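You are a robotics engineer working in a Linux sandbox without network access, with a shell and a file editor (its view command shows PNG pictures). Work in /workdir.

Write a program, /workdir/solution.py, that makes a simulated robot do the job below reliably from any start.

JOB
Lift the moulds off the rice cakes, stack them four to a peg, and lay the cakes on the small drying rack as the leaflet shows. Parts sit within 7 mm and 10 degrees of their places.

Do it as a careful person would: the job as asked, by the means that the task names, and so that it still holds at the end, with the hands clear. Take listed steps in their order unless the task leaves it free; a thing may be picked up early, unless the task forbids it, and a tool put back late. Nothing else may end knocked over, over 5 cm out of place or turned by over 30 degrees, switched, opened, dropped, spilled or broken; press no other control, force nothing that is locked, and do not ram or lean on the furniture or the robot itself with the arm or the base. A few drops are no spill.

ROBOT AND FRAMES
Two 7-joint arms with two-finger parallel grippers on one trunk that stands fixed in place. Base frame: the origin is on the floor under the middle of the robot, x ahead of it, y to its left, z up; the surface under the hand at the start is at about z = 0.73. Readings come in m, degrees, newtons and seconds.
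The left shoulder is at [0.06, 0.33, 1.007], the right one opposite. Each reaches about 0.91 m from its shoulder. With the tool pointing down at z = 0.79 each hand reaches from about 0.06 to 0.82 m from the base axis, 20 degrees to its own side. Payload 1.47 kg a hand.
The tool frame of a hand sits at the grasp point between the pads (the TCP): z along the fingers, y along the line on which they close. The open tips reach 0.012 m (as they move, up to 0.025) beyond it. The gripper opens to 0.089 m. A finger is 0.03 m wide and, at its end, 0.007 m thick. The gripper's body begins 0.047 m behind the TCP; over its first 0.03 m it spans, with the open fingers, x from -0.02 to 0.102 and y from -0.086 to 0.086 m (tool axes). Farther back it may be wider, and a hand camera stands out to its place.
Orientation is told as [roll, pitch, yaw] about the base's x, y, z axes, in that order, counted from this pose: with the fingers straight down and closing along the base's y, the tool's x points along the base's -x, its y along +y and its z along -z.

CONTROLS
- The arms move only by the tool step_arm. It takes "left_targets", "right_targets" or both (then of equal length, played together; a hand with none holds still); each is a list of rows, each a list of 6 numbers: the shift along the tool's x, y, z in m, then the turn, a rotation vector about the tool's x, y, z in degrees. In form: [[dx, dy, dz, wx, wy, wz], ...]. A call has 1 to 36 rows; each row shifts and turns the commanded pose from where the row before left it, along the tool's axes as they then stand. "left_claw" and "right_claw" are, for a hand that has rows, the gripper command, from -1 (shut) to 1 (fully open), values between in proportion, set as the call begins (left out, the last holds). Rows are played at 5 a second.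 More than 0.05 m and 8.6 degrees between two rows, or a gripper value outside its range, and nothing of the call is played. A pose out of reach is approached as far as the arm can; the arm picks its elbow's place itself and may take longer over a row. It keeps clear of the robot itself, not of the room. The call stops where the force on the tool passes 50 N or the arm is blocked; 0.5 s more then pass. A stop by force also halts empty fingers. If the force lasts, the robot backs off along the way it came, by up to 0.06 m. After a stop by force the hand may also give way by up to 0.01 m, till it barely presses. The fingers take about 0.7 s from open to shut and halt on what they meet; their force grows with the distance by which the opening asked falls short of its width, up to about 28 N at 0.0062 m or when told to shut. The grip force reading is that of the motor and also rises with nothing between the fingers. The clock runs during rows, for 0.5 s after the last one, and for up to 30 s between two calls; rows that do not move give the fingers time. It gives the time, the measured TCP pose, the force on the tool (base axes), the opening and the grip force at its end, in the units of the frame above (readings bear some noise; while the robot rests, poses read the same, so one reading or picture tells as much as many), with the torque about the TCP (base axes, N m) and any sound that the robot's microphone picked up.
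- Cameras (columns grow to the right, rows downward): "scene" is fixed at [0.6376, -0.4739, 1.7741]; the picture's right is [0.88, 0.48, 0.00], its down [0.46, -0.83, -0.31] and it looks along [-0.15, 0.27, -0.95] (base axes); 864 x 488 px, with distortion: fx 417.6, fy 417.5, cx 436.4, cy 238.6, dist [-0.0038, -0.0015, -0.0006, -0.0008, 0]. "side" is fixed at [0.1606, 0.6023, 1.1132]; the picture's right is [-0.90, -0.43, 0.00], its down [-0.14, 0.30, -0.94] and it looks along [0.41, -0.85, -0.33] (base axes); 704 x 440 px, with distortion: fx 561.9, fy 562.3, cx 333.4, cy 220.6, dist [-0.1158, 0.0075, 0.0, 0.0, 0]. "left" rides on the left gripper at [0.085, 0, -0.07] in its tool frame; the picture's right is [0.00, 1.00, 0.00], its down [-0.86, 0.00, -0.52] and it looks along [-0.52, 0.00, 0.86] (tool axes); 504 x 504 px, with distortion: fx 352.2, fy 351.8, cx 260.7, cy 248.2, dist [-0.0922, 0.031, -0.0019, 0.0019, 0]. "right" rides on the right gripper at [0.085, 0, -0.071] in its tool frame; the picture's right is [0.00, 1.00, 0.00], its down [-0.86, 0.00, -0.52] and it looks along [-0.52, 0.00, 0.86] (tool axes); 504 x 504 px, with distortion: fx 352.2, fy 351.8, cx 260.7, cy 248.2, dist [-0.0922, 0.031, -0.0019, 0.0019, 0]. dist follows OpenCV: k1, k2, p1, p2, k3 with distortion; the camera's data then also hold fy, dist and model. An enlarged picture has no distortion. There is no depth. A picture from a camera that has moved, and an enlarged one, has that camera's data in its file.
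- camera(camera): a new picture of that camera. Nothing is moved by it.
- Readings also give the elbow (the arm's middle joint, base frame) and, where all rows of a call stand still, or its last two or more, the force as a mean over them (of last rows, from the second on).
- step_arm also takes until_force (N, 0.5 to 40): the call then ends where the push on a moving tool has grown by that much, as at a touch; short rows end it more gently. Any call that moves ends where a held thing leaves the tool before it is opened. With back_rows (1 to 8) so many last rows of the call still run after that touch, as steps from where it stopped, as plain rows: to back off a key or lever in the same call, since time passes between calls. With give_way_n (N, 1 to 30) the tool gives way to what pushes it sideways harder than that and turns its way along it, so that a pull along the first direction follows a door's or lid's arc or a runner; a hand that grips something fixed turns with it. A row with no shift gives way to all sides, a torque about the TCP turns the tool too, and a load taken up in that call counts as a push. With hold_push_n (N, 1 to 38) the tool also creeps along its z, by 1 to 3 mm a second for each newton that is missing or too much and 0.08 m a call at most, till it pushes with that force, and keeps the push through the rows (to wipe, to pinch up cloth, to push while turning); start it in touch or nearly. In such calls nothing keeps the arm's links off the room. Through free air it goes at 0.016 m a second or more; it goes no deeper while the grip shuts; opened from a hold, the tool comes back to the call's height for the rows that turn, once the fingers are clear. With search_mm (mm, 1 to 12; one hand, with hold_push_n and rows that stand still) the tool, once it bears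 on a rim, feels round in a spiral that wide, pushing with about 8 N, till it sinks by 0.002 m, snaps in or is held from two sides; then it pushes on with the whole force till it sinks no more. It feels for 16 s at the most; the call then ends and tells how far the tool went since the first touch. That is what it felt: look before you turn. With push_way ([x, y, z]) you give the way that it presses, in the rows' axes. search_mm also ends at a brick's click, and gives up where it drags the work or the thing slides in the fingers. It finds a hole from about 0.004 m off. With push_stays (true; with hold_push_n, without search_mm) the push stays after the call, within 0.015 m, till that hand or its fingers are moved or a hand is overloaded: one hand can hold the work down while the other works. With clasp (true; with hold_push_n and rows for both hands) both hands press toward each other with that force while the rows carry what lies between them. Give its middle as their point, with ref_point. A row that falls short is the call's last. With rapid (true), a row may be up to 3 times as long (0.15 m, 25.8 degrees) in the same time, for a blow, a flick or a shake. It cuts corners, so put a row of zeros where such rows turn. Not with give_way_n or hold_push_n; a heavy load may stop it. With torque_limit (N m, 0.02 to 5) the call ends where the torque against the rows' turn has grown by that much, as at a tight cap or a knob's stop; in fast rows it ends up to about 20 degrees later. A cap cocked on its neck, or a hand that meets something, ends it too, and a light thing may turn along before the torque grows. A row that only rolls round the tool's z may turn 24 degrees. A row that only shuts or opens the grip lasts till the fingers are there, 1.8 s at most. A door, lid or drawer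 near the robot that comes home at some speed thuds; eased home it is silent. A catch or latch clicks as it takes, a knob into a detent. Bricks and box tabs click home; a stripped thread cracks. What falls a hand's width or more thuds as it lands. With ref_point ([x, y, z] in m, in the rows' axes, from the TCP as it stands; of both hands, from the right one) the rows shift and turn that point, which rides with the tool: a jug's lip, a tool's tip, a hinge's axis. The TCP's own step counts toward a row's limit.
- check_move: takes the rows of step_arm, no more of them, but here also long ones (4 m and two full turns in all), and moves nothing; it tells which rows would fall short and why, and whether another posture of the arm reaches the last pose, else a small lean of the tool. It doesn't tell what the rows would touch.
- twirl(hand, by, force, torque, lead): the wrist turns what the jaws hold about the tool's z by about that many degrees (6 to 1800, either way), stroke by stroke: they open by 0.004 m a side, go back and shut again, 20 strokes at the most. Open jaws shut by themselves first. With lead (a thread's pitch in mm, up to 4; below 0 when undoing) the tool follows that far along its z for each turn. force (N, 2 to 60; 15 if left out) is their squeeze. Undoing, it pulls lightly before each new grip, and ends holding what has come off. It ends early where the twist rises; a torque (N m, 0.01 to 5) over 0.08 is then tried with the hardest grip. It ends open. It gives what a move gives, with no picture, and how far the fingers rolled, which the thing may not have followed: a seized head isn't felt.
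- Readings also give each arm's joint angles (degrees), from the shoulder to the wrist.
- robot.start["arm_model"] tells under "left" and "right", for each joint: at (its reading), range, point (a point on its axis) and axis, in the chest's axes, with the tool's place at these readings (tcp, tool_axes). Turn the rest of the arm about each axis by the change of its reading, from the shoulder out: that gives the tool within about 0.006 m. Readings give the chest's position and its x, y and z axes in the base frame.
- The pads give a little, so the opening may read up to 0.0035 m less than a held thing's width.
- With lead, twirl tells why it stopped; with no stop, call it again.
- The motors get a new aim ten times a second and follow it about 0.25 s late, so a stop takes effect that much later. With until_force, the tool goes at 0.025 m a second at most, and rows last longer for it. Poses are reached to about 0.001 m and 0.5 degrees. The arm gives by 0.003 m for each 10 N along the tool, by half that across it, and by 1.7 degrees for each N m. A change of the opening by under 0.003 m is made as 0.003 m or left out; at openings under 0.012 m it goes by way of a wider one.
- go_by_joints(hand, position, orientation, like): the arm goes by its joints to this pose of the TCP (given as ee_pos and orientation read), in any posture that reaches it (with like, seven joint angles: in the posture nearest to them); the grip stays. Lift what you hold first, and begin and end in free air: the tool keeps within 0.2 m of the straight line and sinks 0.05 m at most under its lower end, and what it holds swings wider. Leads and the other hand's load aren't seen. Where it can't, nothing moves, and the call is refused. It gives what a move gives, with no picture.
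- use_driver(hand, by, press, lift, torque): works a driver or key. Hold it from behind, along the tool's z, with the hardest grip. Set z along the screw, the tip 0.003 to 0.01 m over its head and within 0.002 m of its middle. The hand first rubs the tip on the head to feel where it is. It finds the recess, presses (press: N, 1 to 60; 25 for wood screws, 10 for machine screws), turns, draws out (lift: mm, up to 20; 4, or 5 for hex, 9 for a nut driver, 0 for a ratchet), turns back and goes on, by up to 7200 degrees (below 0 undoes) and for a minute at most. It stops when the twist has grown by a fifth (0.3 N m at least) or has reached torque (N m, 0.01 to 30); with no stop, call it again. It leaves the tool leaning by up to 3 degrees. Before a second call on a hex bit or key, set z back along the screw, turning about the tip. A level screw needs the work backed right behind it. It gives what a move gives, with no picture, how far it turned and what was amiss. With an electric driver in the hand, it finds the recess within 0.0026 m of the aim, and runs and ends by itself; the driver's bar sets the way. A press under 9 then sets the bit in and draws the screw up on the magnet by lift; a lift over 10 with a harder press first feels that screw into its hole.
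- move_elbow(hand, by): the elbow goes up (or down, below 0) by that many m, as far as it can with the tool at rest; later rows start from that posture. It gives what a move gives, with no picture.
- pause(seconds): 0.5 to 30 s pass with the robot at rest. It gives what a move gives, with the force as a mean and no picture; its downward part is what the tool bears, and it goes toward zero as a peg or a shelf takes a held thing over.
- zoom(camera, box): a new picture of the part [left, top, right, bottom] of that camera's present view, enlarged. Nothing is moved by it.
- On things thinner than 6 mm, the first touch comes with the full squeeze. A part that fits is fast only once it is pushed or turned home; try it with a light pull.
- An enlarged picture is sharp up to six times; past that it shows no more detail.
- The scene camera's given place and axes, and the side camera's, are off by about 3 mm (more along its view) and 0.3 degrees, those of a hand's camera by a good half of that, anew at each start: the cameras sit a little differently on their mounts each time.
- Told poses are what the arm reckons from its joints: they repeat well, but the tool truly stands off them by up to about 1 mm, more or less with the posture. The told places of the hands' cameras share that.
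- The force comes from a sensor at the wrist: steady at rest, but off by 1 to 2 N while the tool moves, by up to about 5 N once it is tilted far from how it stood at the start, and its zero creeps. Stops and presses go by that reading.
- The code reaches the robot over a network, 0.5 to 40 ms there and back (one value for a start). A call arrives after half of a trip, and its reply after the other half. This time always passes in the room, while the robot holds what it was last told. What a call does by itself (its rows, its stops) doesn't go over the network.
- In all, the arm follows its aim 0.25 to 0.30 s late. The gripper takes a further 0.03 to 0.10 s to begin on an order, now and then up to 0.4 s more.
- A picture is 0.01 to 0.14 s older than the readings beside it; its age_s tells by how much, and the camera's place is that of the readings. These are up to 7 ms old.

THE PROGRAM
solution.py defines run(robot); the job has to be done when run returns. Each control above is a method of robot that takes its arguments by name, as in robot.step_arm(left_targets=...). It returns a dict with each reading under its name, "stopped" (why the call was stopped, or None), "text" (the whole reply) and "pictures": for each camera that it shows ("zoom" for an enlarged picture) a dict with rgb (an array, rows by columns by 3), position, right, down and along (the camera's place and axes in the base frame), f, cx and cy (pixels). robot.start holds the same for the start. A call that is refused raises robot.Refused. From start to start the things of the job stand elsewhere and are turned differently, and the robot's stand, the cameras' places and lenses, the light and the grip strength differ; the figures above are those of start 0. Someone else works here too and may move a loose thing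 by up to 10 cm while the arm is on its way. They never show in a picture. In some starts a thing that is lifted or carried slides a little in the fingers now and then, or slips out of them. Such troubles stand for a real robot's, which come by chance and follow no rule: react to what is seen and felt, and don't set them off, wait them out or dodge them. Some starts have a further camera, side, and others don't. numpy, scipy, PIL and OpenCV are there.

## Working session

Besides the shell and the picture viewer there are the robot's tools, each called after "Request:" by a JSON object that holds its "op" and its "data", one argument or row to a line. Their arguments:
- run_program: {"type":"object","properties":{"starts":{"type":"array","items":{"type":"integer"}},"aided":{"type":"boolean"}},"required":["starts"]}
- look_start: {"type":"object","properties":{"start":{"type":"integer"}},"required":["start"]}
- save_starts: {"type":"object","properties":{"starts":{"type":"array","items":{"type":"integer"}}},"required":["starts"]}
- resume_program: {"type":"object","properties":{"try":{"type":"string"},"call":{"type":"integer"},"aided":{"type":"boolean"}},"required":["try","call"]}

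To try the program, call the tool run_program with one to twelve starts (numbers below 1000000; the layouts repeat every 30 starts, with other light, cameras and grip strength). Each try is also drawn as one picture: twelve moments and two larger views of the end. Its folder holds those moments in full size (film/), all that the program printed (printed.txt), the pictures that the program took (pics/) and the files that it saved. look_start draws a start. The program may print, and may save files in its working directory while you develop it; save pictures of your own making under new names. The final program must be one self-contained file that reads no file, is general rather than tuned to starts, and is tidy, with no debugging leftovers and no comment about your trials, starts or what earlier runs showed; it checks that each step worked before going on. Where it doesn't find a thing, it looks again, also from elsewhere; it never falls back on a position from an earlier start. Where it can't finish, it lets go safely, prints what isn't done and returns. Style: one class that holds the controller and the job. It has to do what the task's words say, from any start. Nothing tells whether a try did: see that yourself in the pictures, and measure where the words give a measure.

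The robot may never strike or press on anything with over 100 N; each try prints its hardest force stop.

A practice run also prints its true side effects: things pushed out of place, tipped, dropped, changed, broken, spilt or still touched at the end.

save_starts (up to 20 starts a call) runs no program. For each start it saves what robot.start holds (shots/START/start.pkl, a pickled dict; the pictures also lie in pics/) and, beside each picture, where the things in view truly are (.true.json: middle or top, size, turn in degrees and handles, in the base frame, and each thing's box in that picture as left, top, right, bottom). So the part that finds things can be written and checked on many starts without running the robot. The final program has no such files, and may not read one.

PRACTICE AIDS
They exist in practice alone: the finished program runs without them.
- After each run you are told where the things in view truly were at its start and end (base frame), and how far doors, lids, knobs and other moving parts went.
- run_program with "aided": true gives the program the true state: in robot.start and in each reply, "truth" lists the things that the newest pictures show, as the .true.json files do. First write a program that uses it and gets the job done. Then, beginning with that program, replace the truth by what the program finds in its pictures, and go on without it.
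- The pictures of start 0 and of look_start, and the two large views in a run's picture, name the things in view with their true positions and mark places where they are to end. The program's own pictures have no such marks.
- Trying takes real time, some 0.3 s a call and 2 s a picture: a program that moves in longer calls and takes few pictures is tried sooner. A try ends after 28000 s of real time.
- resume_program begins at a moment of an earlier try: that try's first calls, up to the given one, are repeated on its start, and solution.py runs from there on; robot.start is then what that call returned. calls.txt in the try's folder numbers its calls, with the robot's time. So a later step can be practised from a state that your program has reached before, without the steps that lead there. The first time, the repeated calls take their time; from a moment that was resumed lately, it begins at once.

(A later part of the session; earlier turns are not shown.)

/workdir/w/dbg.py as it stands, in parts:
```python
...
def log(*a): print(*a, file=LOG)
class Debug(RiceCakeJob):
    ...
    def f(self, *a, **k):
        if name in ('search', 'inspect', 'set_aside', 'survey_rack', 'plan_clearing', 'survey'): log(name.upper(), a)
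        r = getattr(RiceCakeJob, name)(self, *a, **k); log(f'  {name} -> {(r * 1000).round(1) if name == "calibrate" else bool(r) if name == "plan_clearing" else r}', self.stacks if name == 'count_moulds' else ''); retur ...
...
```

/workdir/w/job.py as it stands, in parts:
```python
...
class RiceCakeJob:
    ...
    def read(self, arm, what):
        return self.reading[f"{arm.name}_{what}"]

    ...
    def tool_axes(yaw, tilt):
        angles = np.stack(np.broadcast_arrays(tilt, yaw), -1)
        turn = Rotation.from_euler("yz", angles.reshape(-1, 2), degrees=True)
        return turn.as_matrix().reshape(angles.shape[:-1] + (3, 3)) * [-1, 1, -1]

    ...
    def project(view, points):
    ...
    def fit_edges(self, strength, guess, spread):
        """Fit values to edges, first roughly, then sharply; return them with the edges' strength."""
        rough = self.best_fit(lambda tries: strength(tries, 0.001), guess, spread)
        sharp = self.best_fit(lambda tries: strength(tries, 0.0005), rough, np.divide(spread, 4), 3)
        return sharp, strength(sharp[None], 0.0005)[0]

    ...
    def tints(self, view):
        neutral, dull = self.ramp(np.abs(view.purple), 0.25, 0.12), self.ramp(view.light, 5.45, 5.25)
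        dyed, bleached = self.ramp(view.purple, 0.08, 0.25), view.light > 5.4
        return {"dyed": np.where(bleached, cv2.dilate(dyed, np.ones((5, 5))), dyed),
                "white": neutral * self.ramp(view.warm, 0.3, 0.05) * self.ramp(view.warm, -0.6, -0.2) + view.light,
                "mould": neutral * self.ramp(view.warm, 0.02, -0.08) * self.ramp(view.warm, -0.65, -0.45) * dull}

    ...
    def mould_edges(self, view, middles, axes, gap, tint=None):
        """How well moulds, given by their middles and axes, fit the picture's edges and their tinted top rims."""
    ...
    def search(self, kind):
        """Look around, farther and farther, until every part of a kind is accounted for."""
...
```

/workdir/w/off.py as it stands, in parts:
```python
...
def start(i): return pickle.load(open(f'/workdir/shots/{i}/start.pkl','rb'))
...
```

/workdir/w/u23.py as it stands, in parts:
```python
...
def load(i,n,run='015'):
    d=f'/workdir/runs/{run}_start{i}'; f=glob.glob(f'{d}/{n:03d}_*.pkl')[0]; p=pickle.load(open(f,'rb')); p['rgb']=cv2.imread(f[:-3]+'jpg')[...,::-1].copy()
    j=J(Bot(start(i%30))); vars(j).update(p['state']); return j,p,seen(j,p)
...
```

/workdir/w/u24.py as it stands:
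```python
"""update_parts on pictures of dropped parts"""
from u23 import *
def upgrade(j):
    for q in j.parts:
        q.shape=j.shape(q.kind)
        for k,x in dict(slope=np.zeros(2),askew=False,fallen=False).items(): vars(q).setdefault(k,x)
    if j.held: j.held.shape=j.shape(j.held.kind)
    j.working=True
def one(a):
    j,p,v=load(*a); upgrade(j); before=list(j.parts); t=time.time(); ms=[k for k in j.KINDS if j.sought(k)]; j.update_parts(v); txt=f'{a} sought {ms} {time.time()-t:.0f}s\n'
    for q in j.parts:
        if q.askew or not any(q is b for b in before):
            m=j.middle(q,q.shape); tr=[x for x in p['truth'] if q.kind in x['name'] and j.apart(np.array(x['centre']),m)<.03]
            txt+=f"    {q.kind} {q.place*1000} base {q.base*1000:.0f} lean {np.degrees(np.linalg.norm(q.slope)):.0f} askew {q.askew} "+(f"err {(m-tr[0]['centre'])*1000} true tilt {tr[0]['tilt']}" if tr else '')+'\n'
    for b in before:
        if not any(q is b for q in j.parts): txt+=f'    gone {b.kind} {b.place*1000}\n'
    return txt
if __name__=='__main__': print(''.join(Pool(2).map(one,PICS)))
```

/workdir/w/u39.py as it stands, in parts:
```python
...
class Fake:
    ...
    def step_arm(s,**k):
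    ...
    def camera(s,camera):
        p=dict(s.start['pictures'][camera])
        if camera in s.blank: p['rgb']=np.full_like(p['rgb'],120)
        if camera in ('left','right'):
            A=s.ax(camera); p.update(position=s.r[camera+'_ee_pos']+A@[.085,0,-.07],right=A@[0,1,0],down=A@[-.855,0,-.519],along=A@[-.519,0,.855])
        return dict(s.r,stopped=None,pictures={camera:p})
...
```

```bash
cd /workdir; sed -n '80,200p' w/exp_grip2.py | grep -n -A45 "def run" | cut -c1-220; for d in runs/008_start0 runs/009_start0 runs/009_start2; do echo == $d;  cut -c1-160 $d/printed.txt | grep -iE "jaw|grip|w 0|w0" | head -40; done
```

```text
== runs/008_start0
  mv l t=2.0 rt=2.2 n=7 [ 0.5936  0.1367  0.95   36.5899  0.    ] err [ 0.1 -0.4 -0.5] 0.1 F[-0.1, 0.1, 0.0] w0.0888 g0.0 J[21.3, 19.6, -1.7, 94.5, 0.7, 66.0, -
  mv l t=6.0 rt=3.5 n=17 [  0.5281   0.1349   0.95   146.5899  12.    ] err [ 0.2 -0.2 -0.2] 0.2 F[-0.1, 0.3, -0.8] w0.0888 g0.1 J[28.4, 0.4, -6.6, 122.9, 3.4, 
  mv l t=10.0 rt=3.9 n=17 [  0.5522   0.0739   0.95   256.5899   0.    ] err [ 0.5 -0.3  0. ] 0.2 F[-0.1, 0.3, 0.1] w0.0888 g0.2 J[39.4, 17.6, -13.7, 97.8, 4.8,
  mv l t=13.2 rt=3.2 n=13 [  0.33     0.4128   1.     256.5899   0.    ] err [ 0.1  0.4 -0.4] 0.1 F[-0.2, 0.2, -0.1] w0.0888 g0.1 J[19.2, -45.0, -27.7, 144.4, -
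  mv r t=15.4 rt=3.2 n=8 [ 0.6415 -0.4555  0.95   44.4883  0.    ] err [ 0.2 -0.3  0.1] 0.1 F[0.1, -0.2, 0.3] w0.0888 g0.1 J[-52.7, 37.0, 56.1, 84.9, -31.1, 74.
  mv r t=19.4 rt=3.1 n=17 [  0.5768  -0.4663   0.95   154.4883  12.    ] err [-0.4  0.5  0.4] 0.4 F[0.1, -0.1, 0.2] w0.0888 g0.1 J[-89.4, 37.5, 88.9, 114.1, -49
  mv r t=23.4 rt=3.3 n=17 [  0.6091  -0.5233   0.95   264.4883   0.    ] err [-0.1 -0.3  0.5] 0.1 F[0.2, -0.4, 0.3] w0.0888 g0.0 J[-72.3, 58.6, 87.4, 86.1, -58.
  mv r t=25.6 rt=1.7 n=8 [  0.4     -0.4835   1.     264.4883   0.    ] err [-0.2 -0.   0. ] 0.2 F[0.2, 0.0, 0.2] w0.0888 g0.0 J[-116.3, 62.0, 120.9, 126.8, -49
  mv r t=28.4 rt=3.1 n=11 [  0.5965  -0.2139   1.03   214.3555  15.    ] err [ 0.5 -0.4 -0.2] 0.2 F[0.4, -0.3, 0.2] w0.0888 g0.0 J[-66.2, 32.2, 92.0, 105.4, -32
  mv r t=32.6 rt=3.4 n=12 [  0.608  -0.526   0.86  235.323   0.   ] err [-0.1 -0.1  0. ] 0.3 F[0.4, -0.2, 0.3] w0.0708 g0.0 J[-70.0, 51.8, 68.9, 94.4, -50.7, 70
  mv r t=37.6 rt=4.1 n=22 [  0.608   -0.526    0.7572 235.323    0.    ] err [-0.1 -0.6 -0.6] 0.3 F[-0.1, 0.0, 0.6] w0.0708 g0.1 J[-66.8, 60.1, 61.0, 96.3, -59.
  mv r t=38.6 rt=1.5 n=1 [  0.608   -0.526    0.7572 235.323    0.    ] err [-0.1 -0.5 -0.5] 0.2 F[-0.1, 0.0, 0.7] w0.058 g18.5 J[-66.8, 60.1, 61.0, 96.4, -59.2
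  mv r t=42.6 rt=6.4 n=17 [  0.536   -0.11     0.86   234.8011   0.    ] err [0.4 0.4 0. ] 0.3 F[0.0, -0.2, 0.3] w0.058 g18.6 J[-36.5, 44.0, 73.4, 109.8, -47.4,
  mv r t=47.0 rt=6.3 n=19 [  0.536   -0.11     0.7722 234.8011   0.    ] err [0.5 0.1 3. ] 0.2 F[0.1, 0.0, 0.7] w0.058 g19.5 J[-30.8, 50.2, 63.3, 111.6, -55.6, 
  mv r t=48.4 rt=2.0 n=1 [  0.5365  -0.1099   0.7752 234.6      0.1   ] err [0.  0.1 0. ] 0.1 F[0.1, 0.0, 0.4] w0.0659 g0.1 J[-30.8, 50.2, 63.3, 111.6, -55.6, 5
  mv r t=49.9 rt=1.4 n=5 [  0.5365  -0.1099   0.86   234.6      0.1   ] err [0.  0.3 0.2] 0.1 F[0.1, -0.3, 0.3] w0.0659 g0.1 J[-36.3, 43.6, 73.0, 109.9, -47.1, 
  mv r t=53.0 rt=2.2 n=7 [  0.56     0.07     0.86   241.1542   0.    ] err [ 0.1  0.8 -0.1] 0.2 F[-0.2, -0.5, 0.1] w0.0713 g0.0 J[1.6, 56.9, 61.2, 75.7, -49.3,
  mv r t=58.0 rt=3.7 n=22 [  0.56     0.07     0.7572 241.1542   0.    ] err [ 0.4  0.2 -0.4] 0.2 F[0.2, 0.0, 0.3] w0.0713 g0.1 J[2.9, 64.6, 55.6, 78.5, -54.9, 
  mv r t=59.8 rt=3.8 n=1 [  0.56     0.07     0.7572 241.1542   0.    ] err [ 0.3  0.2 -0.4] 0.2 F[0.2, 0.0, 0.4] w0.0575 g16.5 J[2.9, 64.6, 55.5, 78.5, -54.9, 
  mv r t=63.4 rt=5.3 n=15 [  0.536   -0.25     0.86   242.0384   0.    ] err [-0.4 -0.1  0.5] 0.2 F[0.0, -0.1, 0.1] w0.0575 g16.6 J[-61.6, 41.8, 80.6, 119.6, -4
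  mv r t=67.8 rt=6.2 n=19 [  0.536   -0.25     0.7722 242.0384   0.    ] err [0.2 1.  3.1] 0.3 F[0.5, 0.3, 0.1] w0.0575 g16.9 J[-53.4, 47.4, 67.7, 121.1, -57.6,
  mv r t=68.8 rt=1.1 n=1 [  0.5362  -0.249    0.7753 242.2     -0.2   ] err [ 0.1 -0.1  0.2] 0.1 F[0.5, 0.3, 0.2] w0.0659 g0.0 J[-53.5, 47.4, 67.7, 121.1, -57.6
  mv r t=70.3 rt=2.2 n=5 [  0.5362  -0.249    0.86   242.2     -0.2   ] err [-0.6 -0.1  0.1] 0.2 F[0.3, -0.1, 0.1] w0.0659 g0.1 J[-61.4, 41.4, 80.4, 119.7, -47.
  mv r t=73.4 rt=2.4 n=8 [  0.618   -0.441    0.86   236.2513   0.    ] err [-0.4 -1.2 -0.6] 0.3 F[0.2, -0.2, 0.4] w0.0708 g0.2 J[-64.0, 49.9, 69.6, 98.1, -50.0
  mv r t=78.4 rt=3.8 n=22 [  0.618   -0.441    0.7572 236.2513   0.    ] err [-0.3 -0.6 -0.1] 0.3 F[0.2, -0.2, -0.1] w0.0708 g0.1 J[-59.6, 57.5, 60.2, 100.1, -5
  mv r t=80.0 rt=3.1 n=1 [  0.618   -0.441    0.7572 236.2513   0.    ] err [-0.3 -0.5 -0.3] 0.3 F[0.3, -0.2, 0.2] w0.0575 g16.8 J[-59.6, 57.5, 60.1, 100.1, -57
  mv r t=83.5 rt=5.9 n=15 [  0.536   -0.11     0.86   234.8011   0.    ] err [ 0.1 -0.3  0.1] 0.3 F[0.4, 0.1, -0.2] w0.0575 g16.8 J[-36.5, 43.2, 72.9, 110.2, -4
  mv r t=87.5 rt=7.4 n=16 [  0.536   -0.11     0.7872 234.8011   0.    ] err [ 0.3 -0.   0.8] 0.3 F[0.5, 0.1, 0.9] w0.0575 g16.4 J[-31.7, 48.7, 64.5, 111.9, -53
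  mv r t=88.8 rt=1.4 n=1 [  0.5363  -0.11     0.788  235.       0.2   ] err [0. 0. 0.] 0.1 F[0.3, 0.1, 0.4] w0.0659 g0.1 J[-31.7, 48.7, 64.5, 111.9, -53.9, 56.6
  mv r t=90.2 rt=1.9 n=4 [  0.5363  -0.11     0.86   235.       0.2   ] err [ 0.2 -0.4  0.2] 0.1 F[0.1, -0.1, 0.0] w0.0659 g0.1 J[-36.5, 43.1, 72.8, 110.2, -46.
  mv r t=93.3 rt=2.3 n=9 [  0.5616   0.1543   0.86   231.5095   8.    ] err [-0.3  0.   0. ] 0.4 F[-0.1, 0.1, -0.1] w0.0708 g0.1 J[11.9, 60.3, 57.5, 67.6, -50.9
  mv r t=98.3 rt=3.9 n=22 [  0.5616   0.1543   0.7591 231.5095   8.    ] err [-0.4 -0.5 -0.9] 0.4 F[0.3, 0.0, 0.0] w0.0708 g0.0 J[12.7, 68.1, 52.8, 69.9, -56.0,
  mv r t=100.0 rt=3.1 n=1 [  0.5616   0.1543   0.7591 231.5095   8.    ] err [-0.4 -0.4 -0.7] 0.4 F[0.3, -0.1, 0.1] w0.0588 g16.8 J[12.7, 68.1, 52.8, 69.9, -56.
  mv r t=104.0 rt=5.4 n=17 [  0.5347  -0.2518   0.86   234.5384   8.    ] err [-0.8 -0.5 -0.9] 0.2 F[0.3, -0.1, 0.1] w0.0588 g15.9 J[-69.9, 43.0, 83.7, 125.7, -
  mv r t=107.9 rt=5.8 n=16 [  0.5347  -0.2518   0.7891 234.5384   8.    ] err [-0.3 -0.5  0. ] 0.2 F[0.2, 0.1, 0.4] w0.0588 g16.6 J[-62.1, 46.5, 71.2, 126.8, -5
  mv r t=109.2 rt=1.5 n=1 [  0.5344  -0.2523   0.7891 234.5      8.    ] err [0. 0. 0.] 0.2 F[0.1, 0.2, 0.2] w0.0659 g0.0 J[-62.1, 46.5, 71.2, 126.8, -57.2, 45.
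  mv r t=110.6 rt=1.2 n=4 [  0.5344  -0.2523   0.86   234.5      8.    ] err [-0.2  0.5  0.1] 0.2 F[0.4, -0.3, 0.1] w0.0659 g0.1 J[-70.0, 42.8, 83.8, 125.7, -48
  mv r t=113.5 rt=2.8 n=9 [  0.7003  -0.4547   0.86   221.7654  15.    ] err [ 0.6 -0.3  0.2] 0.1 F[0.0, 0.0, 0.2] w0.0713 g0.1 J[-59.6, 59.4, 67.3, 85.3, -48.1
  mv r t=118.3 rt=3.7 n=21 [  0.7003  -0.4547   0.7603 221.7654  15.    ] err [-0.3  0.3  0.4] 0.1 F[0.3, -0.1, 0.3] w0.0713 g0.0 J[-57.1, 66.8, 60.1, 86.8, -54
  mv r t=119.3 rt=2.0 n=1 [  0.7003  -0.4547   0.7603 221.7654  15.    ] err [-0.3  0.3  0.5] 0.1 F[0.3, -0.1, 0.3] w0.0588 g18.5 J[-57.1, 66.7, 60.1, 86.8, -54
== runs/009_start0
ELBOW 0.7 0.9 [0.4599, 0.0466, 1.0095] [ 0.4599  0.0465  1.0095 -0.1     0.    ] [0.1, 0.0, -0.1] [29.1, 2.6, 6.4, 106.8, -0.4, 70.6, -144.5] [0.1141, 0.293, 1.
ELBOW 0.7 1.9 [0.4496, -0.4568, 1.0163] [ 0.4496 -0.4569  1.0164  0.      0.    ] [0.0, 0.0, 0.0] [-66.5, -18.5, 42.8, 122.3, 13.1, 72.0, 150.7] [0.0698, -0.263
  mv l t=6.5 rt=3.3 n=20 [  0.474   0.073   0.86  135.      0.   ] err [ 0.   0.7 -0.2] 0.1 F[-0.2, -0.1, -0.2] w0.064 g0.0 J[31.6, 11.1, 0.1, 122.0, 0.1, 46.8,
  mv l t=12.0 rt=4.7 n=22 [  0.474    0.073    0.7595 135.       0.    ] err [ 0.4  0.4 10.5] 0.1 F[0.1, 0.0, 0.5] w0.064 g0.1 J[31.3, 21.8, 0.5, 124.7, -0.3, 3
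  mv l t=13.0 rt=1.7 n=1 [  0.4744   0.0734   0.77   134.9      0.    ] err [ 0.1 -0.1  0.8] 0.1 F[0.9, 0.5, 2.1] w0.0504 g1.3 J[31.4, 21.7, 0.4, 124.7, -0.5, 3
  mv l t=16.6 rt=2.3 n=1 [  0.4744   0.0734   0.77   134.9      0.    ] err [0.3 0.3 0.6] 0.3 F[0.9, 0.9, 2.9] w0.0476 g1.3 J[31.5, 21.7, 0.3, 124.7, -0.7, 33.6
  mv l t=20.1 rt=2.2 n=1 [  0.4744   0.0734   0.77   134.9      0.    ] err [0.  0.2 0.9] 0.1 F[1.0, 1.0, 3.6] w0.0452 g1.2 J[31.3, 21.8, 0.4, 124.6, -0.4, 33.8
  mv l t=23.6 rt=2.3 n=1 [  0.4744   0.0734   0.77   134.9      0.    ] err [0.4 0.5 1.2] 0.3 F[0.8, 0.9, 3.5] w0.0412 g1.1 J[31.5, 21.7, 0.3, 124.6, -0.7, 33.8
  mv l t=26.9 rt=1.5 n=1 [  0.4744   0.0734   0.77   134.9      0.    ] err [-0.6  0.  -0.2] 0.2 F[-0.6, 0.5, 0.1] w0.0644 g0.1 J[31.6, 21.8, 0.3, 124.7, -0.7, 
  mv l t=29.6 rt=1.5 n=5 [  0.474   0.073   0.86  135.      0.   ] err [0.  0.  0.1] 0.1 F[0.0, -0.1, -0.2] w0.0644 g0.1 J[30.9, 11.2, 1.0, 121.9, -0.1, 46.9, -
  mv l t=31.2 rt=1.1 n=5 [  0.477   0.159   0.86  135.      0.   ] err [-0.7  0.3  0.4] 0.2 F[0.0, 0.0, -0.1] w0.0644 g0.0 J[24.8, 4.9, -2.6, 130.1, 0.5, 45.0, 
ELBOW 0.7 32.1 [0.4762, 0.1589, 0.8602] [  0.477   0.159   0.86  135.      0.   ] [0.1, 0.0, 135.0] [24.9, 4.9, -2.6, 130.1, 0.5, 45.1, -23.0] [0.1309, 0.2999, 
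  mv l t=37.1 rt=4.0 n=22 [  0.477    0.159    0.7595 135.       0.    ] err [-1.  -0.3 -0.5] 0.2 F[-0.1, -0.1, 0.2] w0.0644 g0.1 J[24.2, 18.2, -1.8, 133.0, 1.5
  mv l t=38.1 rt=1.2 n=1 [  0.477    0.159    0.7595 135.       0.    ] err [-0.2  0.3 -0.5] 0.2 F[-0.1, 0.0, 0.3] w0.0504 g0.0 J[24.1, 18.3, -1.8, 132.9, 1.5, 
  mv l t=41.6 rt=2.2 n=1 [  0.477    0.159    0.7595 135.       0.    ] err [-0.2  0.2 -0.2] 0.2 F[-0.3, 0.1, 1.0] w0.0476 g0.6 J[24.1, 18.3, -1.8, 132.9, 1.5, 
  mv l t=45.3 rt=2.5 n=1 [  0.477    0.159    0.7595 135.       0.    ] err [-0.5  0.3 -1. ] 0.2 F[-0.1, 0.0, 0.1] w0.0456 g3.6 J[24.1, 18.4, -1.8, 132.9, 1.4, 
  mv l t=48.8 rt=2.1 n=1 [  0.4765   0.1593   0.7585 135.      -0.1   ] err [0.1 0.  0.5] 0.1 F[0.1, 0.2, 0.1] w0.0435 g0.2 J[24.2, 18.3, -1.8, 132.9, 1.3, 28.9
  mv l t=52.7 rt=2.6 n=1 [  0.4765   0.1593   0.7585 135.      -0.1   ] err [-0.1  0.1  0.2] 0.1 F[0.1, -0.4, 0.3] w0.0405 g7.2 J[24.2, 18.3, -1.9, 132.9, 1.3, 
  mv l t=56.6 rt=2.4 n=1 [  0.4764   0.1594   0.7587 135.      -0.1   ] err [-0.1 -0.1  0.4] 0.0 F[-0.2, -0.2, 0.2] w0.0444 g0.1 J[24.3, 18.3, -1.9, 133.0, 1.2,
  mv l t=59.8 rt=2.1 n=1 [  0.4763   0.1593   0.7591 135.      -0.1   ] err [0.2 0.  0.3] 0.1 F[-0.2, -0.2, -0.1] w0.064 g0.1 J[24.3, 18.2, -1.9, 133.0, 1.1, 28
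  mv l t=62.6 rt=1.2 n=5 [  0.477   0.159   0.86  135.      0.   ] err [ 0.1  0.1 -0.2] 0.1 F[0.1, -0.2, 0.0] w0.064 g0.1 J[24.1, 5.0, -1.8, 130.0, 0.1, 45.0, -
  mv l t=65.4 rt=2.4 n=11 [  0.45   0.45   1.   135.     0.  ] err [0.1 0.4 0.4] 0.1 F[0.2, -0.2, -0.2] w0.064 g0.1 J[6.3, -13.9, -21.4, 125.0, -5.5, 68.1, -57.
  mv r t=70.8 rt=3.6 n=20 [  0.522  -0.515   0.86  135.      0.   ] err [-0.1  0.1 -0.7] 0.1 F[0.1, -0.1, 0.2] w0.064 g0.0 J[-61.8, 17.3, 42.1, 119.1, -15.4, 49
  mv r t=77.1 rt=4.5 n=22 [  0.522   -0.515    0.7595 135.       0.    ] err [-0.2 -0.1 -0.6] 0.1 F[0.5, -0.2, 0.2] w0.064 g0.0 J[-33.5, 25.3, 11.6, 122.1, -9.1
  mv r t=78.1 rt=0.8 n=1 [  0.522   -0.515    0.7595 135.       0.    ] err [-0.2 -0.1 -0.5] 0.1 F[0.4, -0.1, 0.1] w0.05 g0.1 J[-33.5, 25.3, 11.6, 122.1, -9.1, 
  mv r t=81.6 rt=2.0 n=1 [  0.522   -0.515    0.7595 135.       0.    ] err [-0.2 -0.1 -0.3] 0.1 F[0.2, -0.1, 0.8] w0.0472 g1.1 J[-33.5, 25.3, 11.6, 122.1, -9.1
  mv r t=85.2 rt=2.3 n=1 [  0.522   -0.515    0.7595 135.       0.    ] err [-0.2 -0.1 -0.1] 0.1 F[0.3, -0.1, 0.5] w0.0456 g3.8 J[-33.5, 25.3, 11.6, 122.1, -9.1
  mv r t=88.2 rt=1.0 n=1 [  0.5218  -0.5151   0.7594 135.      -0.1   ] err [-0.1  0.   0.2] 0.1 F[0.5, -0.2, 0.2] w0.0407 g15.7 J[-33.5, 25.2, 11.6, 122.1, -9.
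  mv r t=91.4 rt=1.8 n=1 [  0.5218  -0.5151   0.7594 135.      -0.1   ] err [0.  0.  0.7] 0.1 F[-0.4, 0.6, 3.1] w0.036 g20.9 J[-33.5, 25.2, 11.6, 122.2, -9.1, 3
  mv r t=95.3 rt=4.0 n=1 [  0.5218  -0.5151   0.7594 135.      -0.1   ] err [-0.8  0.  -0.5] 0.2 F[0.2, -0.1, 0.0] w0.0377 g7.0 J[-33.5, 25.3, 11.6, 122.2, -9.1
  mv r t=98.8 rt=2.1 n=1 [  0.521   -0.5151   0.7589 135.      -0.1   ] err [0.1 0.  0.4] 0.2 F[0.2, -0.1, 0.5] w0.0336 g7.6 J[-33.4, 25.2, 11.5, 122.2, -9.1, 3
  mv r t=102.7 rt=2.7 n=1 [  0.521   -0.5151   0.7589 135.      -0.1   ] err [ 0.2 -0.1  0.5] 0.1 F[0.0, 0.1, 2.7] w0.0312 g8.7 J[-33.6, 25.2, 11.6, 122.3, -8.9
  mv r t=106.1 rt=2.0 n=1 [  0.521   -0.5151   0.7589 135.      -0.1   ] err [-0.3 -0.1  0. ] 0.1 F[-0.1, 0.3, 0.1] w0.0636 g0.1 J[-33.6, 25.2, 11.6, 122.4, -8.
  mv r t=108.9 rt=1.3 n=5 [  0.522  -0.515   0.86  135.      0.   ] err [ 0.5  0.2 -0.2] 0.0 F[0.2, -0.3, 0.1] w0.0636 g0.1 J[-34.6, 13.3, 13.3, 119.5, -4.1, 47
  mv r t=110.5 rt=1.4 n=5 [  0.533  -0.43    0.86  135.      0.   ] err [-0.2  0.1 -0.2] 0.0 F[0.4, -0.3, 0.1] w0.0636 g0.0 J[-27.9, 11.0, 16.4, 122.8, -4.2, 46
  mv r t=116.3 rt=4.1 n=22 [  0.533   -0.43     0.7595 135.       0.    ] err [ 0.6 -0.3 -0.3] 0.0 F[0.0, -0.4, 0.4] w0.0636 g0.1 J[-25.1, 23.5, 12.9, 125.3, -9
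  mv r t=117.3 rt=0.9 n=1 [  0.533   -0.43     0.7595 135.       0.    ] err [ 0.1  0.7 -0.4] 0.0 F[-0.1, -0.3, 0.4] w0.0508 g0.0 J[-25.1, 23.4, 13.0, 125.5, -9
  mv r t=120.3 rt=1.3 n=1 [  0.533   -0.43     0.7595 135.       0.    ] err [ 0.1  0.7 -0. ] 0.0 F[0.0, -0.4, 0.3] w0.0444 g17.3 J[-25.1, 23.3, 13.0, 125.5, -9
  mv r t=123.5 rt=2.2 n=1 [  0.533   -0.43     0.7595 135.       0.    ] err [ 0.2  1.  -0.1] 0.1 F[0.0, 0.0, 0.6] w0.0435 g2.8 J[-25.1, 23.3, 13.0, 125.5, -9.6
  mv r t=127.2 rt=2.6 n=1 [  0.533   -0.43     0.7595 135.       0.    ] err [ 0.1  0.1 -0.9] 0.1 F[0.0, 0.1, 1.4] w0.0424 g4.0 J[-25.2, 23.5, 12.9, 125.4, -9.5
== runs/009_start2
ELBOW 0.8 0.9 [0.4624, 0.0151, 1.0174] [0.4624 0.0151 1.0174 0.     0.    ] [0.0, 0.0, 0.0] [24.8, 6.6, 14.1, 100.9, -1.7, 72.7, -140.7] [0.131, 0.2828, 1.2919]
  mv r t=6.7 rt=3.3 n=20 [  0.444  -0.504   0.86  135.      0.   ] err [-0.3  0.1 -0.6] 0.2 F[0.1, -0.2, -0.1] w0.064 g0.0 J[-24.2, 0.0, -0.1, 136.2, -0.2, 43.9
  mv r t=7.8 rt=0.8 n=3 [  0.444  -0.504   0.86  135.      0.   ] err [-0.2  0.  -0.5] 0.2 F[0.2, -0.1, 0.0] w0.064 g0.0 J[-24.2, 0.0, -0.1, 136.1, -0.2, 43.9, 
  mv r t=12.8 rt=3.4 n=22 [  0.444   -0.504    0.7595 135.       0.    ] err [-0.7  0.3 -0.6] 0.2 F[0.1, 0.0, 0.0] w0.064 g0.2 J[-23.8, 14.3, -0.5, 139.3, -0.1,
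  mv r t=13.7 rt=2.5 n=1 [  0.444   -0.504    0.7595 135.       0.    ] err [-0.7  0.3 -0.3] 0.1 F[-0.2, 0.2, 0.8] w0.0456 g2.3 J[-23.9, 14.2, -0.5, 139.3, 0.0,
  mv r t=19.2 rt=5.1 n=19 [  0.444  -0.504   0.86  135.      0.   ] err [-0.6 -0.6 -1. ] 0.2 F[0.0, 0.0, 0.2] w0.0456 g1.6 J[-22.2, 0.1, -2.2, 136.2, -0.2, 43.8
  mv r t=24.0 rt=5.3 n=21 [  0.444  -0.504   0.76  135.      0.   ] err [-0.3  0.3 -0.5] 0.2 F[0.0, -0.1, 0.0] w0.0456 g1.1 J[-22.0, 14.3, -2.2, 139.2, 0.9, 26.
  mv r t=24.9 rt=1.2 n=1 [  0.444  -0.504   0.76  135.      0.   ] err [-0.3  0.3 -0.5] 0.2 F[0.1, -0.2, 0.3] w0.0576 g0.1 J[-22.0, 14.3, -2.2, 139.2, 0.9, 26.6
  mv r t=26.5 rt=2.7 n=5 [  0.444  -0.504   0.86  135.      0.   ] err [-0.8  0.2 -0.8] 0.2 F[0.1, 0.0, -0.1] w0.0576 g0.1 J[-21.5, 0.0, -2.9, 136.3, -0.2, 43.8
  mv r t=27.8 rt=1.1 n=3 [  0.444  -0.504   0.86  135.      0.   ] err [-0.8  0.3 -0.8] 0.2 F[0.2, -0.1, -0.2] w0.0637 g0.1 J[-21.5, 0.0, -2.9, 136.3, -0.2, 43.
  mv r t=29.0 rt=0.9 n=3 [  0.444  -0.504   0.86  135.      0.   ] err [-0.8  0.3 -0.8] 0.2 F[0.0, 0.0, -0.1] w0.0637 g0.1 J[-21.5, 0.0, -2.9, 136.3, -0.2, 43.8
  mv r t=33.9 rt=3.7 n=22 [  0.444   -0.504    0.7598 135.       0.    ] err [-0.1  0.1 -1.8] 0.2 F[0.1, -0.3, 0.1] w0.0637 g0.1 J[-21.4, 14.6, -2.8, 139.1, 1.2
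  mv r t=34.9 rt=2.5 n=1 [  0.444   -0.504    0.7598 135.       0.    ] err [-0.1  0.2 -1.1] 0.2 F[0.0, -0.2, 1.5] w0.044 g3.6 J[-21.4, 14.5, -2.8, 139.1, 1.2, 
  mv r t=40.4 rt=4.9 n=19 [  0.444  -0.504   0.86  135.      0.   ] err [-0.3 -0.2 -1.6] 0.2 F[-0.2, 0.0, -0.1] w0.044 g2.7 J[-19.9, 0.2, -4.5, 136.2, -0.2, 43.
  mv r t=45.1 rt=5.4 n=21 [  0.444   -0.504    0.7603 135.       0.    ] err [-0.4  0.4 -1.6] 0.2 F[-0.1, 0.0, 0.1] w0.044 g3.0 J[-23.3, 14.4, -1.0, 139.2, 0.2,
  mv r t=46.1 rt=1.4 n=1 [  0.444   -0.504    0.7603 135.       0.    ] err [-0.4  0.4 -1.5] 0.2 F[-0.2, -0.3, 0.0] w0.0584 g0.1 J[-23.3, 14.4, -1.0, 139.2, 0.2
  mv r t=47.6 rt=2.8 n=5 [  0.444  -0.504   0.86  135.      0.   ] err [-0.8  0.2 -1.8] 0.2 F[-0.1, -0.4, -0.4] w0.0584 g0.1 J[-22.8, 0.1, -1.5, 136.3, -0.2, 43
  mv r t=49.0 rt=1.1 n=3 [  0.444  -0.504   0.86  135.      0.   ] err [-0.8  0.2 -1.7] 0.2 F[0.1, -0.5, -0.3] w0.0637 g0.1 J[-22.8, 0.1, -1.5, 136.3, -0.2, 43.
  mv r t=50.2 rt=0.9 n=3 [  0.444  -0.504   0.86  135.      0.   ] err [-0.8  0.2 -1.7] 0.2 F[0.1, -0.4, -0.3] w0.0637 g0.1 J[-22.8, 0.1, -1.5, 136.3, -0.2, 43.
  mv r t=54.9 rt=4.1 n=21 [  0.444  -0.504   0.76  135.      0.   ] err [-0.3 -0.1 -1.7] 0.2 F[-0.1, -0.4, 0.1] w0.0637 g0.1 J[-22.6, 14.5, -1.7, 139.1, 0.6, 26
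  mv r t=56.0 rt=2.7 n=1 [  0.444  -0.504   0.76  135.      0.   ] err [-0.3  0.  -1.5] 0.2 F[-0.2, -0.1, 0.7] w0.0432 g3.0 J[-22.6, 14.4, -1.7, 139.1, 0.6, 26.
  mv r t=57.7 rt=1.1 n=19 [  0.444  -0.504   0.86  135.      0.   ] err [ -0.2   0.  -90.6] 0.1 F[0.1, 0.3, 0.9] w0.0419 g2.9 J[-22.5, 12.6, -1.8, 139.1, 0.5, 2
  mv r t=58.5 rt=1.1 n=1 [  0.4438  -0.504    0.7694 134.9      0.    ] err [-0.3  0.   0.3] 0.2 F[0.0, -0.2, -0.1] w0.0576 g0.1 J[-22.5, 12.6, -1.8, 139.1, 0.5
  mv r t=60.0 rt=2.0 n=5 [  0.4438  -0.504    0.86   134.9      0.    ] err [-0.1  0.2  0.5] 0.2 F[0.2, -0.3, 0.0] w0.0576 g0.0 J[-22.1, -0.1, -2.2, 136.1, -0.2
  mv r t=61.6 rt=2.3 n=5 [  0.4407  -0.5007   0.86   135.      15.    ] err [ 0.3 -0.5 -0.3] 0.3 F[-1.1, -0.3, -0.1] w0.0637 g0.0 J[-22.9, -7.4, -0.2, 149.3, -1
  mv r t=62.8 rt=0.9 n=3 [  0.4397  -0.5007   0.86   135.      15.    ] err [-0.2 -0.4 -0.1] 0.3 F[-1.4, -0.4, -0.3] w0.0637 g0.1 J[-22.9, -7.6, -0.3, 149.5, -1
  mv r t=67.5 rt=4.0 n=21 [  0.4397  -0.5007   0.7626 135.      15.    ] err [-0.5  0.4 -0.5] 0.3 F[-1.0, -0.5, -0.3] w0.0637 g0.1 J[-21.3, 10.6, -5.9, 149.9, -
  mv r t=68.5 rt=2.4 n=1 [  0.4397  -0.5007   0.7626 135.      15.    ] err [-0.5  0.3 -0.2] 0.4 F[-1.3, -0.8, 0.2] w0.0451 g1.4 J[-21.7, 10.6, -5.6, 150.0, -33
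  mv r t=73.9 rt=5.4 n=19 [  0.4397  -0.5007   0.86   135.      15.    ] err [-0.5 -0.4  0. ] 0.1 F[-1.3, -0.4, -0.6] w0.0451 g0.7 J[-22.9, -7.7, -0.3, 149.8, -
  mv r t=78.8 rt=6.3 n=21 [  0.4397  -0.5007   0.7631 135.      15.    ] err [-1.1  0.3 -1.3] 0.1 F[-1.4, -0.4, -0.5] w0.0451 g1.2 J[-21.5, 10.6, -6.0, 150.1, -
  mv r t=80.1 rt=1.8 n=1 [  0.4386  -0.5004   0.7618 134.9     15.    ] err [0. 0. 0.] 0.0 F[-1.5, -0.3, -0.2] w0.0579 g0.1 J[-21.5, 10.6, -6.0, 150.1, -34.0, 6
  mv r t=81.7 rt=2.8 n=5 [  0.4386  -0.5004   0.86   134.9     15.    ] err [ 0.1 -0.1  0.7] 0.1 F[-1.4, -0.4, -0.3] w0.0579 g0.1 J[-23.7, -8.0, 0.5, 150.0, -13
  mv r t=82.8 rt=1.0 n=3 [  0.4397  -0.5007   0.86   135.      15.    ] err [ 0.4 -0.   0.8] 0.1 F[-1.5, -0.4, -0.4] w0.064 g0.1 J[-23.7, -7.8, 0.6, 149.7, -13.
  mv r t=84.0 rt=1.0 n=3 [  0.4387  -0.5007   0.86   135.      15.    ] err [0.  0.2 0.7] 0.1 F[-1.3, -0.4, -0.3] w0.064 g0.0 J[-23.7, -8.0, 0.5, 149.9, -13.1, 
  mv r t=88.8 rt=4.3 n=21 [  0.4387  -0.5007   0.7628 135.      15.    ] err [-0.8  0.8 -0.2] 0.1 F[-1.3, -0.4, 0.1] w0.064 g0.0 J[-22.2, 10.4, -5.3, 150.2, -34
  mv r t=89.7 rt=2.6 n=1 [  0.4387  -0.5007   0.7628 135.      15.    ] err [-0.7  0.8  0.1] 0.1 F[-1.2, -0.4, 1.0] w0.0435 g2.4 J[-22.2, 10.3, -5.3, 150.2, -34
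  mv r t=95.2 rt=5.5 n=19 [  0.4387  -0.5007   0.86   135.      15.    ] err [-0.9 -0.2 -0.2] 0.1 F[-1.6, -0.3, -0.2] w0.0435 g1.8 J[-23.8, -8.0, 0.5, 150.1, -1
  mv r t=100.0 rt=6.2 n=21 [  0.4387  -0.5007   0.7633 135.      15.    ] err [-1.   0.8 -0.4] 0.1 F[-1.2, -0.6, 0.3] w0.0435 g1.6 J[-22.4, 10.3, -5.2, 150.3, -
  mv r t=100.9 rt=1.1 n=1 [  0.4387  -0.5007   0.7633 135.      15.    ] err [-1.1  0.8 -0.5] 0.1 F[-1.4, -0.4, 0.0] w0.0576 g0.0 J[-22.4, 10.3, -5.2, 150.3, -3
  mv r t=102.5 rt=2.3 n=5 [  0.4387  -0.5007   0.86   135.      15.    ] err [-1.   1.4 -1.3] 0.1 F[-1.5, -0.1, -0.2] w0.0576 g0.1 J[-24.5, -7.9, 1.4, 150.3, -1
```

```bash
cd /workdir; cat > solution.py <<'E'
def run(robot):
    def grip(w, n=3):
        r = robot.step_arm(left_targets=[[0]*6]*n, left_claw=2*w/0.089-1)
        print(w, r['clock'], r['left_grip_width'], r['left_grasp_force'], r['left_wrist_force'], r['stopped'])
    print(robot.start['left_ee_pos'], robot.start['left_grip_width'])
    for w in (0.043, 0.043, 0.040, 0.037, 0.034, 0.030, 0.0, 0.0, 0.064):
        grip(w)
    robot.step_arm(left_targets=[[0,0,-0.02,0,0,0]]*4)
    robot.camera(camera='left')
E
```

```text
(no output)
```

Request:
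{"op": "resume_program", "data": {
  "try": "021_start111",
  "call": 233
}}

```text
start 111: the program ran to its end; ended at 441 s after 11 calls; force stops 0; side effects: um black1 broken; picture: runs/022_start111/film.png
truly, at the start (base frame, m): small drying rack middle [0.389, -0.22, 0.776], turned -175.0 degrees; white rice cake middle [0.426, 0.169, 0.742], turned -84.0 degrees; pink rice cake middle [0.435, 0.084, 0.742], turned -17.0 degrees; black rice cake middle [0.511, 0.179, 0.742], turned 50.0 degrees; deep ring mould middle [0.511, 0.179, 0.74], turned -84.0 degrees; white rice cake middle [0.52, 0.093, 0.742], turned 117.0 degrees; deep ring mould middle [0.52, 0.093, 0.74], turned -84.0 degrees; pink rice cake middle [0.597, 0.188, 0.742], turned -176.0 degrees; deep ring mould middle [0.597, 0.188, 0.74], turned -84.0 degrees; black rice cake middle [0.606, 0.102, 0.742], turned -109.0 degrees; deep ring mould middle [0.606, 0.102, 0.74], turned -84.0 degrees; pink rice cake middle [0.3, -0.492, 0.742], turned -48.0 degrees; white rice cake middle [0.3, -0.578, 0.742], turned 19.0 degrees; white rice cake middle [0.386, -0.492, 0.742], turned 86.0 degrees; deep ring mould middle [0.386, -0.492, 0.74], turned -90.0 degrees; black rice cake middle [0.386, -0.578, 0.742], turned 153.0 degrees
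truly, at the end (base frame, m): small drying rack middle [0.39, -0.22, 0.776], turned -175.0 degrees; white rice cake middle [0.428, 0.168, 0.742], turned -84.0 degrees; pink rice cake middle [0.437, 0.083, 0.742], turned -17.0 degrees; black rice cake middle [0.499, -0.246, 0.753], turned 50.0 degrees; deep ring mould middle [0.33, -0.335, 0.771], turned -81.0 degrees; white rice cake middle [0.523, 0.092, 0.742], turned 117.0 degrees; deep ring mould middle [0.33, -0.336, 0.786], turned -83.0 degrees; pink rice cake middle [0.599, 0.186, 0.742], turned -176.0 degrees; deep ring mould middle [0.329, -0.336, 0.756], turned -85.0 degrees; black rice cake middle [0.608, 0.101, 0.742], turned -109.0 degrees; deep ring mould middle [0.47, -0.323, 0.786], turned -78.0 degrees; pink rice cake middle [0.3, -0.492, 0.742], turned -48.0 degrees; white rice cake middle [0.3, -0.578, 0.742], turned 19.0 degrees; white rice cake middle [0.386, -0.492, 0.742], turned 86.0 degrees; deep ring mould middle [0.331, -0.336, 0.801], turned -88.0 degrees; black rice cake middle [0.359, -0.259, 0.753], turned 151.0 degrees
[0.6067, 0.1023, 0.7587] 0.0632
0.043 428.5 0.0397 14.1 [-0.7, 0.0, 3.4] None
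0.043 429.0 0.0448 4.7 [0.0, -0.1, 0.3] stopped in row 2 (left hand): the held thing left the tool; the commanded pose is now the measured one
0.04 430.9 0.0408 17.9 [-0.5, -0.4, 1.0] None
0.037 432.4 0.0403 6.7 [0.0, -0.1, -0.1] stopped in row 3 (left hand): the held thing left the tool; the commanded pose is now the measured one
0.034 434.0 0.0368 7.4 [0.1, -0.2, 0.0] None
0.03 435.3 0.0339 12.3 [0.0, -0.1, 0.0] None
0.0 437.2 0.0275 18.9 [-0.5, 0.0, 2.6] None
0.0 438.3 0.0259 19.1 [-0.3, 0.0, 2.8] None
0.064 439.9 0.0637 0.0 [0.1, -0.2, 0.0] None
```

```bash
cd /workdir; cat > solution.py <<'E'
def run(robot):
    def grip(w, n=3):
        r = robot.step_arm(left_targets=[[0]*6]*n, left_claw=2*w/0.089-1)
        print(w, r['clock'], r['left_grip_width'], r['left_grasp_force'], r['left_wrist_force'], r['stopped'])
        for _ in range(2):
            r = robot.pause(seconds=0.5)
            print('   ', r['clock'], r['left_grip_width'], r['left_grasp_force'])
    robot.camera(camera='left')
    for w in (0.043, 0.056, 0.043, 0.056, 0.040, 0.056, 0.037, 0.056, 0.043, 0.064):
        grip(w)
    robot.camera(camera='left')
    robot.step_arm(left_targets=[[0,0,-0.02,0,0,0]]*4)
    robot.camera(camera='left')
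E
```

```text
(no output)
```

Request:
{"op": "resume_program", "data": {
  "try": "021_start111",
  "call": 233
}}

```text
start 111: the program ran to its end; ended at 464 s after 34 calls; force stops 0; side effects: none; picture: runs/023_start111/film.png
truly, at the start (base frame, m): small drying rack middle [0.389, -0.22, 0.776], turned -175.0 degrees; white rice cake middle [0.426, 0.169, 0.742], turned -84.0 degrees; pink rice cake middle [0.435, 0.084, 0.742], turned -17.0 degrees; black rice cake middle [0.511, 0.179, 0.742], turned 50.0 degrees; deep ring mould middle [0.511, 0.179, 0.74], turned -84.0 degrees; white rice cake middle [0.52, 0.093, 0.742], turned 117.0 degrees; deep ring mould middle [0.52, 0.093, 0.74], turned -84.0 degrees; pink rice cake middle [0.597, 0.188, 0.742], turned -176.0 degrees; deep ring mould middle [0.597, 0.188, 0.74], turned -84.0 degrees; black rice cake middle [0.606, 0.102, 0.742], turned -109.0 degrees; deep ring mould middle [0.606, 0.102, 0.74], turned -84.0 degrees; pink rice cake middle [0.3, -0.492, 0.742], turned -48.0 degrees; white rice cake middle [0.3, -0.578, 0.742], turned 19.0 degrees; white rice cake middle [0.386, -0.492, 0.742], turned 86.0 degrees; deep ring mould middle [0.386, -0.492, 0.74], turned -90.0 degrees; black rice cake middle [0.386, -0.578, 0.742], turned 153.0 degrees
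truly, at the end (base frame, m): small drying rack middle [0.39, -0.22, 0.776], turned -175.0 degrees; white rice cake middle [0.426, 0.169, 0.742], turned -84.0 degrees; pink rice cake middle [0.435, 0.084, 0.742], turned -17.0 degrees; black rice cake middle [0.499, -0.246, 0.753], turned 50.0 degrees; deep ring mould middle [0.33, -0.335, 0.771], turned -81.0 degrees; white rice cake middle [0.52, 0.093, 0.742], turned 117.0 degrees; deep ring mould middle [0.33, -0.336, 0.786], turned -83.0 degrees; pink rice cake middle [0.597, 0.188, 0.742], turned -176.0 degrees; deep ring mould middle [0.329, -0.336, 0.756], turned -85.0 degrees; black rice cake middle [0.607, 0.102, 0.742], turned -110.0 degrees; deep ring mould middle [0.47, -0.323, 0.786], turned -78.0 degrees; pink rice cake middle [0.3, -0.492, 0.742], turned -48.0 degrees; white rice cake middle [0.3, -0.578, 0.742], turned 19.0 degrees; white rice cake middle [0.386, -0.492, 0.742], turned 86.0 degrees; deep ring mould middle [0.331, -0.336, 0.801], turned -88.0 degrees; black rice cake middle [0.359, -0.259, 0.753], turned 151.0 degrees
0.043 428.5 0.0392 14.0 [-1.0, -0.1, 3.6] None
    429.5 0.0435 3.0
    430.5 0.0435 2.5
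0.056 431.8 0.056 0.0 [0.0, -0.4, 0.2] None
    432.8 0.056 0.1
    433.8 0.056 0.1
0.043 435.9 0.0451 4.6 [0.4, -0.5, 0.5] stopped in row 3 (left hand): the held thing left the tool; the commanded pose is now the measured one
    436.9 0.0435 2.6
    437.9 0.0435 2.5
0.056 439.2 0.0563 0.0 [0.1, -0.3, 0.1] None
    440.2 0.0563 0.0
    441.2 0.0563 0.1
0.04 443.1 0.0413 3.0 [-0.6, -0.2, 2.7] None
    444.1 0.0419 4.4
    445.1 0.0419 4.4
0.056 446.4 0.0563 0.0 [-0.3, -0.5, 0.1] None
    447.4 0.0563 0.0
    448.4 0.0563 0.0
0.037 450.3 0.0397 8.2 [-1.0, -0.1, 2.6] None
    451.3 0.0397 7.7
    452.3 0.0397 7.8
0.056 453.6 0.0557 0.0 [0.0, -0.3, 0.2] None
    454.6 0.0557 0.1
    455.6 0.0557 0.1
0.043 456.9 0.044 2.2 [-0.3, -0.5, 1.3] None
    457.9 0.044 2.6
    458.9 0.044 2.6
0.064 460.3 0.0637 0.1 [0.2, -0.4, 0.3] None
    461.3 0.0637 0.3
    462.3 0.0637 0.1
```

```bash
cd /workdir/w; cat > v1.py <<'E'
from u24 import *
def fits(j,v,tint=None):
    h=j.held; e=np.r_[h.offset,h.tilt]
    def strength(t,gap):
        return j.mould_edges(v,v.tcp+t[:,:3]@v.tool.T,j.tool_axes(0,t[:,3])@v.tool.T,gap,tint)
    return [j.fit_edges(strength,e+(0,0,0,turn),(.003,.001,.003,6)) for turn in (0,-16,16,-32,32)]
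def draw(j,v,im,b,col):
    A=j.tool_axes(0,b[3])@v.tool.T; m=v.tcp+v.tool@b[:3]
    for r,s in ((.0295,1),(.0265,1),(.0295,-1)):
        for q in j.project(v,m+s*A[2]*.0075+r*j.CIRCLE@A[:2]): cv2.circle(im,tuple(np.round(q*2).astype(int)),1,col,-1)
if __name__=='__main__':
    I=[]
    import re
    def find(run,i,pat):
        L=open(f'/workdir/runs/{run}_start{i}/log.txt').read().split('\n')
        k=[n for n,l in enumerate(L) if pat in l][0]
        return int(re.search(r'look (\d+)',[l for l in L[:k] if ' look ' in l][-1]).group(1))
    for run,i,pat in (('021',114,'-> [ 8.8'),('019',1,'-> [ 8.5'),('015',25,'-> [ 3.3  1.3 33'),('015',22,'-> [ 8.9'),('013',14,'18.5 19.6]'),('019',6,'-> [-5.8')):
        n=find(run,i,pat); j,p,v=load(i,n,run); upgrade(j); print(run,i,n,j.held.offset*1000,j.held.tilt)
        im=cv2.resize(p['rgb'][...,::-1],None,fx=2,fy=2)
        for tint in (None,j.tints(v)['mould']):
            F=fits(j,v,tint); print('   ',[(np.r_[b[:3]*1000,b[3]].round(0).tolist(),round(float(s),2)) for b,s in F])
            draw(j,v,im,max(F,key=lambda f:f[1])[0],(0,0,255) if tint is None else (0,255,0))
        I.append(im[380:880,260:760])
    cv2.imwrite('/tmp/a.png',np.vstack([np.hstack(I[:3]),np.hstack(I[3:])]))
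E
python v1.py
```

```text
021 114 46 [-0.6  1.1 17.3] 0.755787223709393
    [([-2.0, 1.0, 19.0, 2.0], 1.4), ([-2.0, 1.0, 19.0, 2.0], 1.38), ([-2.0, 1.0, 19.0, 2.0], 1.4), ([-5.0, 2.0, 30.0, -15.0], 1.1), ([8.0, 1.0, 33.0, 23.0], 1.46)]
    [([-2.0, 1.0, 18.0, 2.0], 2.71), ([-2.0, 1.0, 19.0, 2.0], 2.68), ([-2.0, 1.0, 18.0, 2.0], 2.7), ([-4.0, 1.0, 24.0, -4.0], 2.12), ([-2.0, 1.0, 18.0, 2.0], 2.71)]
019 1 51 [-2.  -0.2 18.3] -2.694019520152969
    [([-4.0, -2.0, 19.0, -1.0], 1.37), ([-4.0, -2.0, 18.0, -1.0], 1.37), ([-3.0, 0.0, 20.0, 0.0], 1.37), ([-12.0, -2.0, 21.0, -10.0], 1.23), ([6.0, -2.0, 34.0, 22.0], 1.54)]
    [([3.0, -2.0, 15.0, 1.0], 2.33), ([1.0, -1.0, 16.0, 1.0], 2.28), ([3.0, -2.0, 15.0, 2.0], 2.32), ([-12.0, -2.0, 22.0, -5.0], 1.87), ([1.0, -2.0, 16.0, 2.0], 2.3)]
015 25 25 [ 0.   0.  16.7] 0.0
    [([3.0, 1.0, 34.0, 15.0], 1.15), ([-5.0, -0.0, 25.0, -11.0], 1.05), ([1.0, 2.0, 19.0, 25.0], 1.07), ([-5.0, -1.0, 27.0, -12.0], 1.02), ([-0.0, 1.0, 21.0, 30.0], 1.02)]
    [([-2.0, -3.0, 21.0, -10.0], 1.81), ([-2.0, -3.0, 21.0, -10.0], 1.81), ([2.0, 3.0, 17.0, 4.0], 1.88), ([-2.0, -3.0, 21.0, -10.0], 1.81), ([-4.0, -0.0, 22.0, -6.0], 1.7)]
015 22 147 [-1.4  0.  20.4] 16.0
    [([9.0, -1.0, 38.0, 29.0], 1.23), ([-3.0, 1.0, 30.0, -7.0], 1.01), ([9.0, -2.0, 33.0, 33.0], 1.13), ([-4.0, 0.0, 37.0, -16.0], 1.05), ([-13.0, 0.0, 23.0, 35.0], 1.18)]
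    [([-2.0, -0.0, 26.0, -0.0], 1.69), ([-2.0, -0.0, 27.0, -0.0], 1.69), ([-2.0, -0.0, 27.0, 0.0], 1.69), ([-2.0, -0.0, 26.0, -0.0], 1.69), ([1.0, -0.0, 22.0, 63.0], 1.59)]
013 14 22 [-1.9  0.8 19.2] 5.146660016945266
    [([-3.0, 1.0, 19.0, 19.0], 1.89), ([-14.0, 2.0, 39.0, 12.0], 1.46), ([-3.0, 1.0, 19.0, 19.0], 1.9), ([-11.0, -0.0, 34.0, 2.0], 1.36), ([-3.0, 1.0, 19.0, 19.0], 1.89)]
    [([-3.0, 1.0, 19.0, 20.0], 3.36), ([-3.0, 1.0, 19.0, 19.0], 3.37), ([-3.0, 1.0, 19.0, 19.0], 3.36), ([-2.0, 0.0, 27.0, 2.0], 2.07), ([-3.0, 1.0, 19.0, 19.0], 3.36)]
019 6 47 [-1.1 -2.  15.7] -4.014382759470315
    [([-6.0, -4.0, 21.0, -2.0], 1.21), ([-6.0, -4.0, 21.0, -1.0], 1.21), ([-6.0, -4.0, 21.0, -1.0], 1.2), ([-17.0, -3.0, 24.0, -13.0], 1.03), ([-6.0, -4.0, 21.0, -1.0], 1.2)]
    [([-6.0, -4.0, 21.0, -1.0], 1.96), ([-6.0, -4.0, 21.0, -1.0], 1.96), ([-6.0, -4.0, 21.0, -1.0], 1.96), ([-5.0, 2.0, 30.0, -14.0], 1.49), ([-6.0, -4.0, 21.0, -0.0], 1.96)]
```

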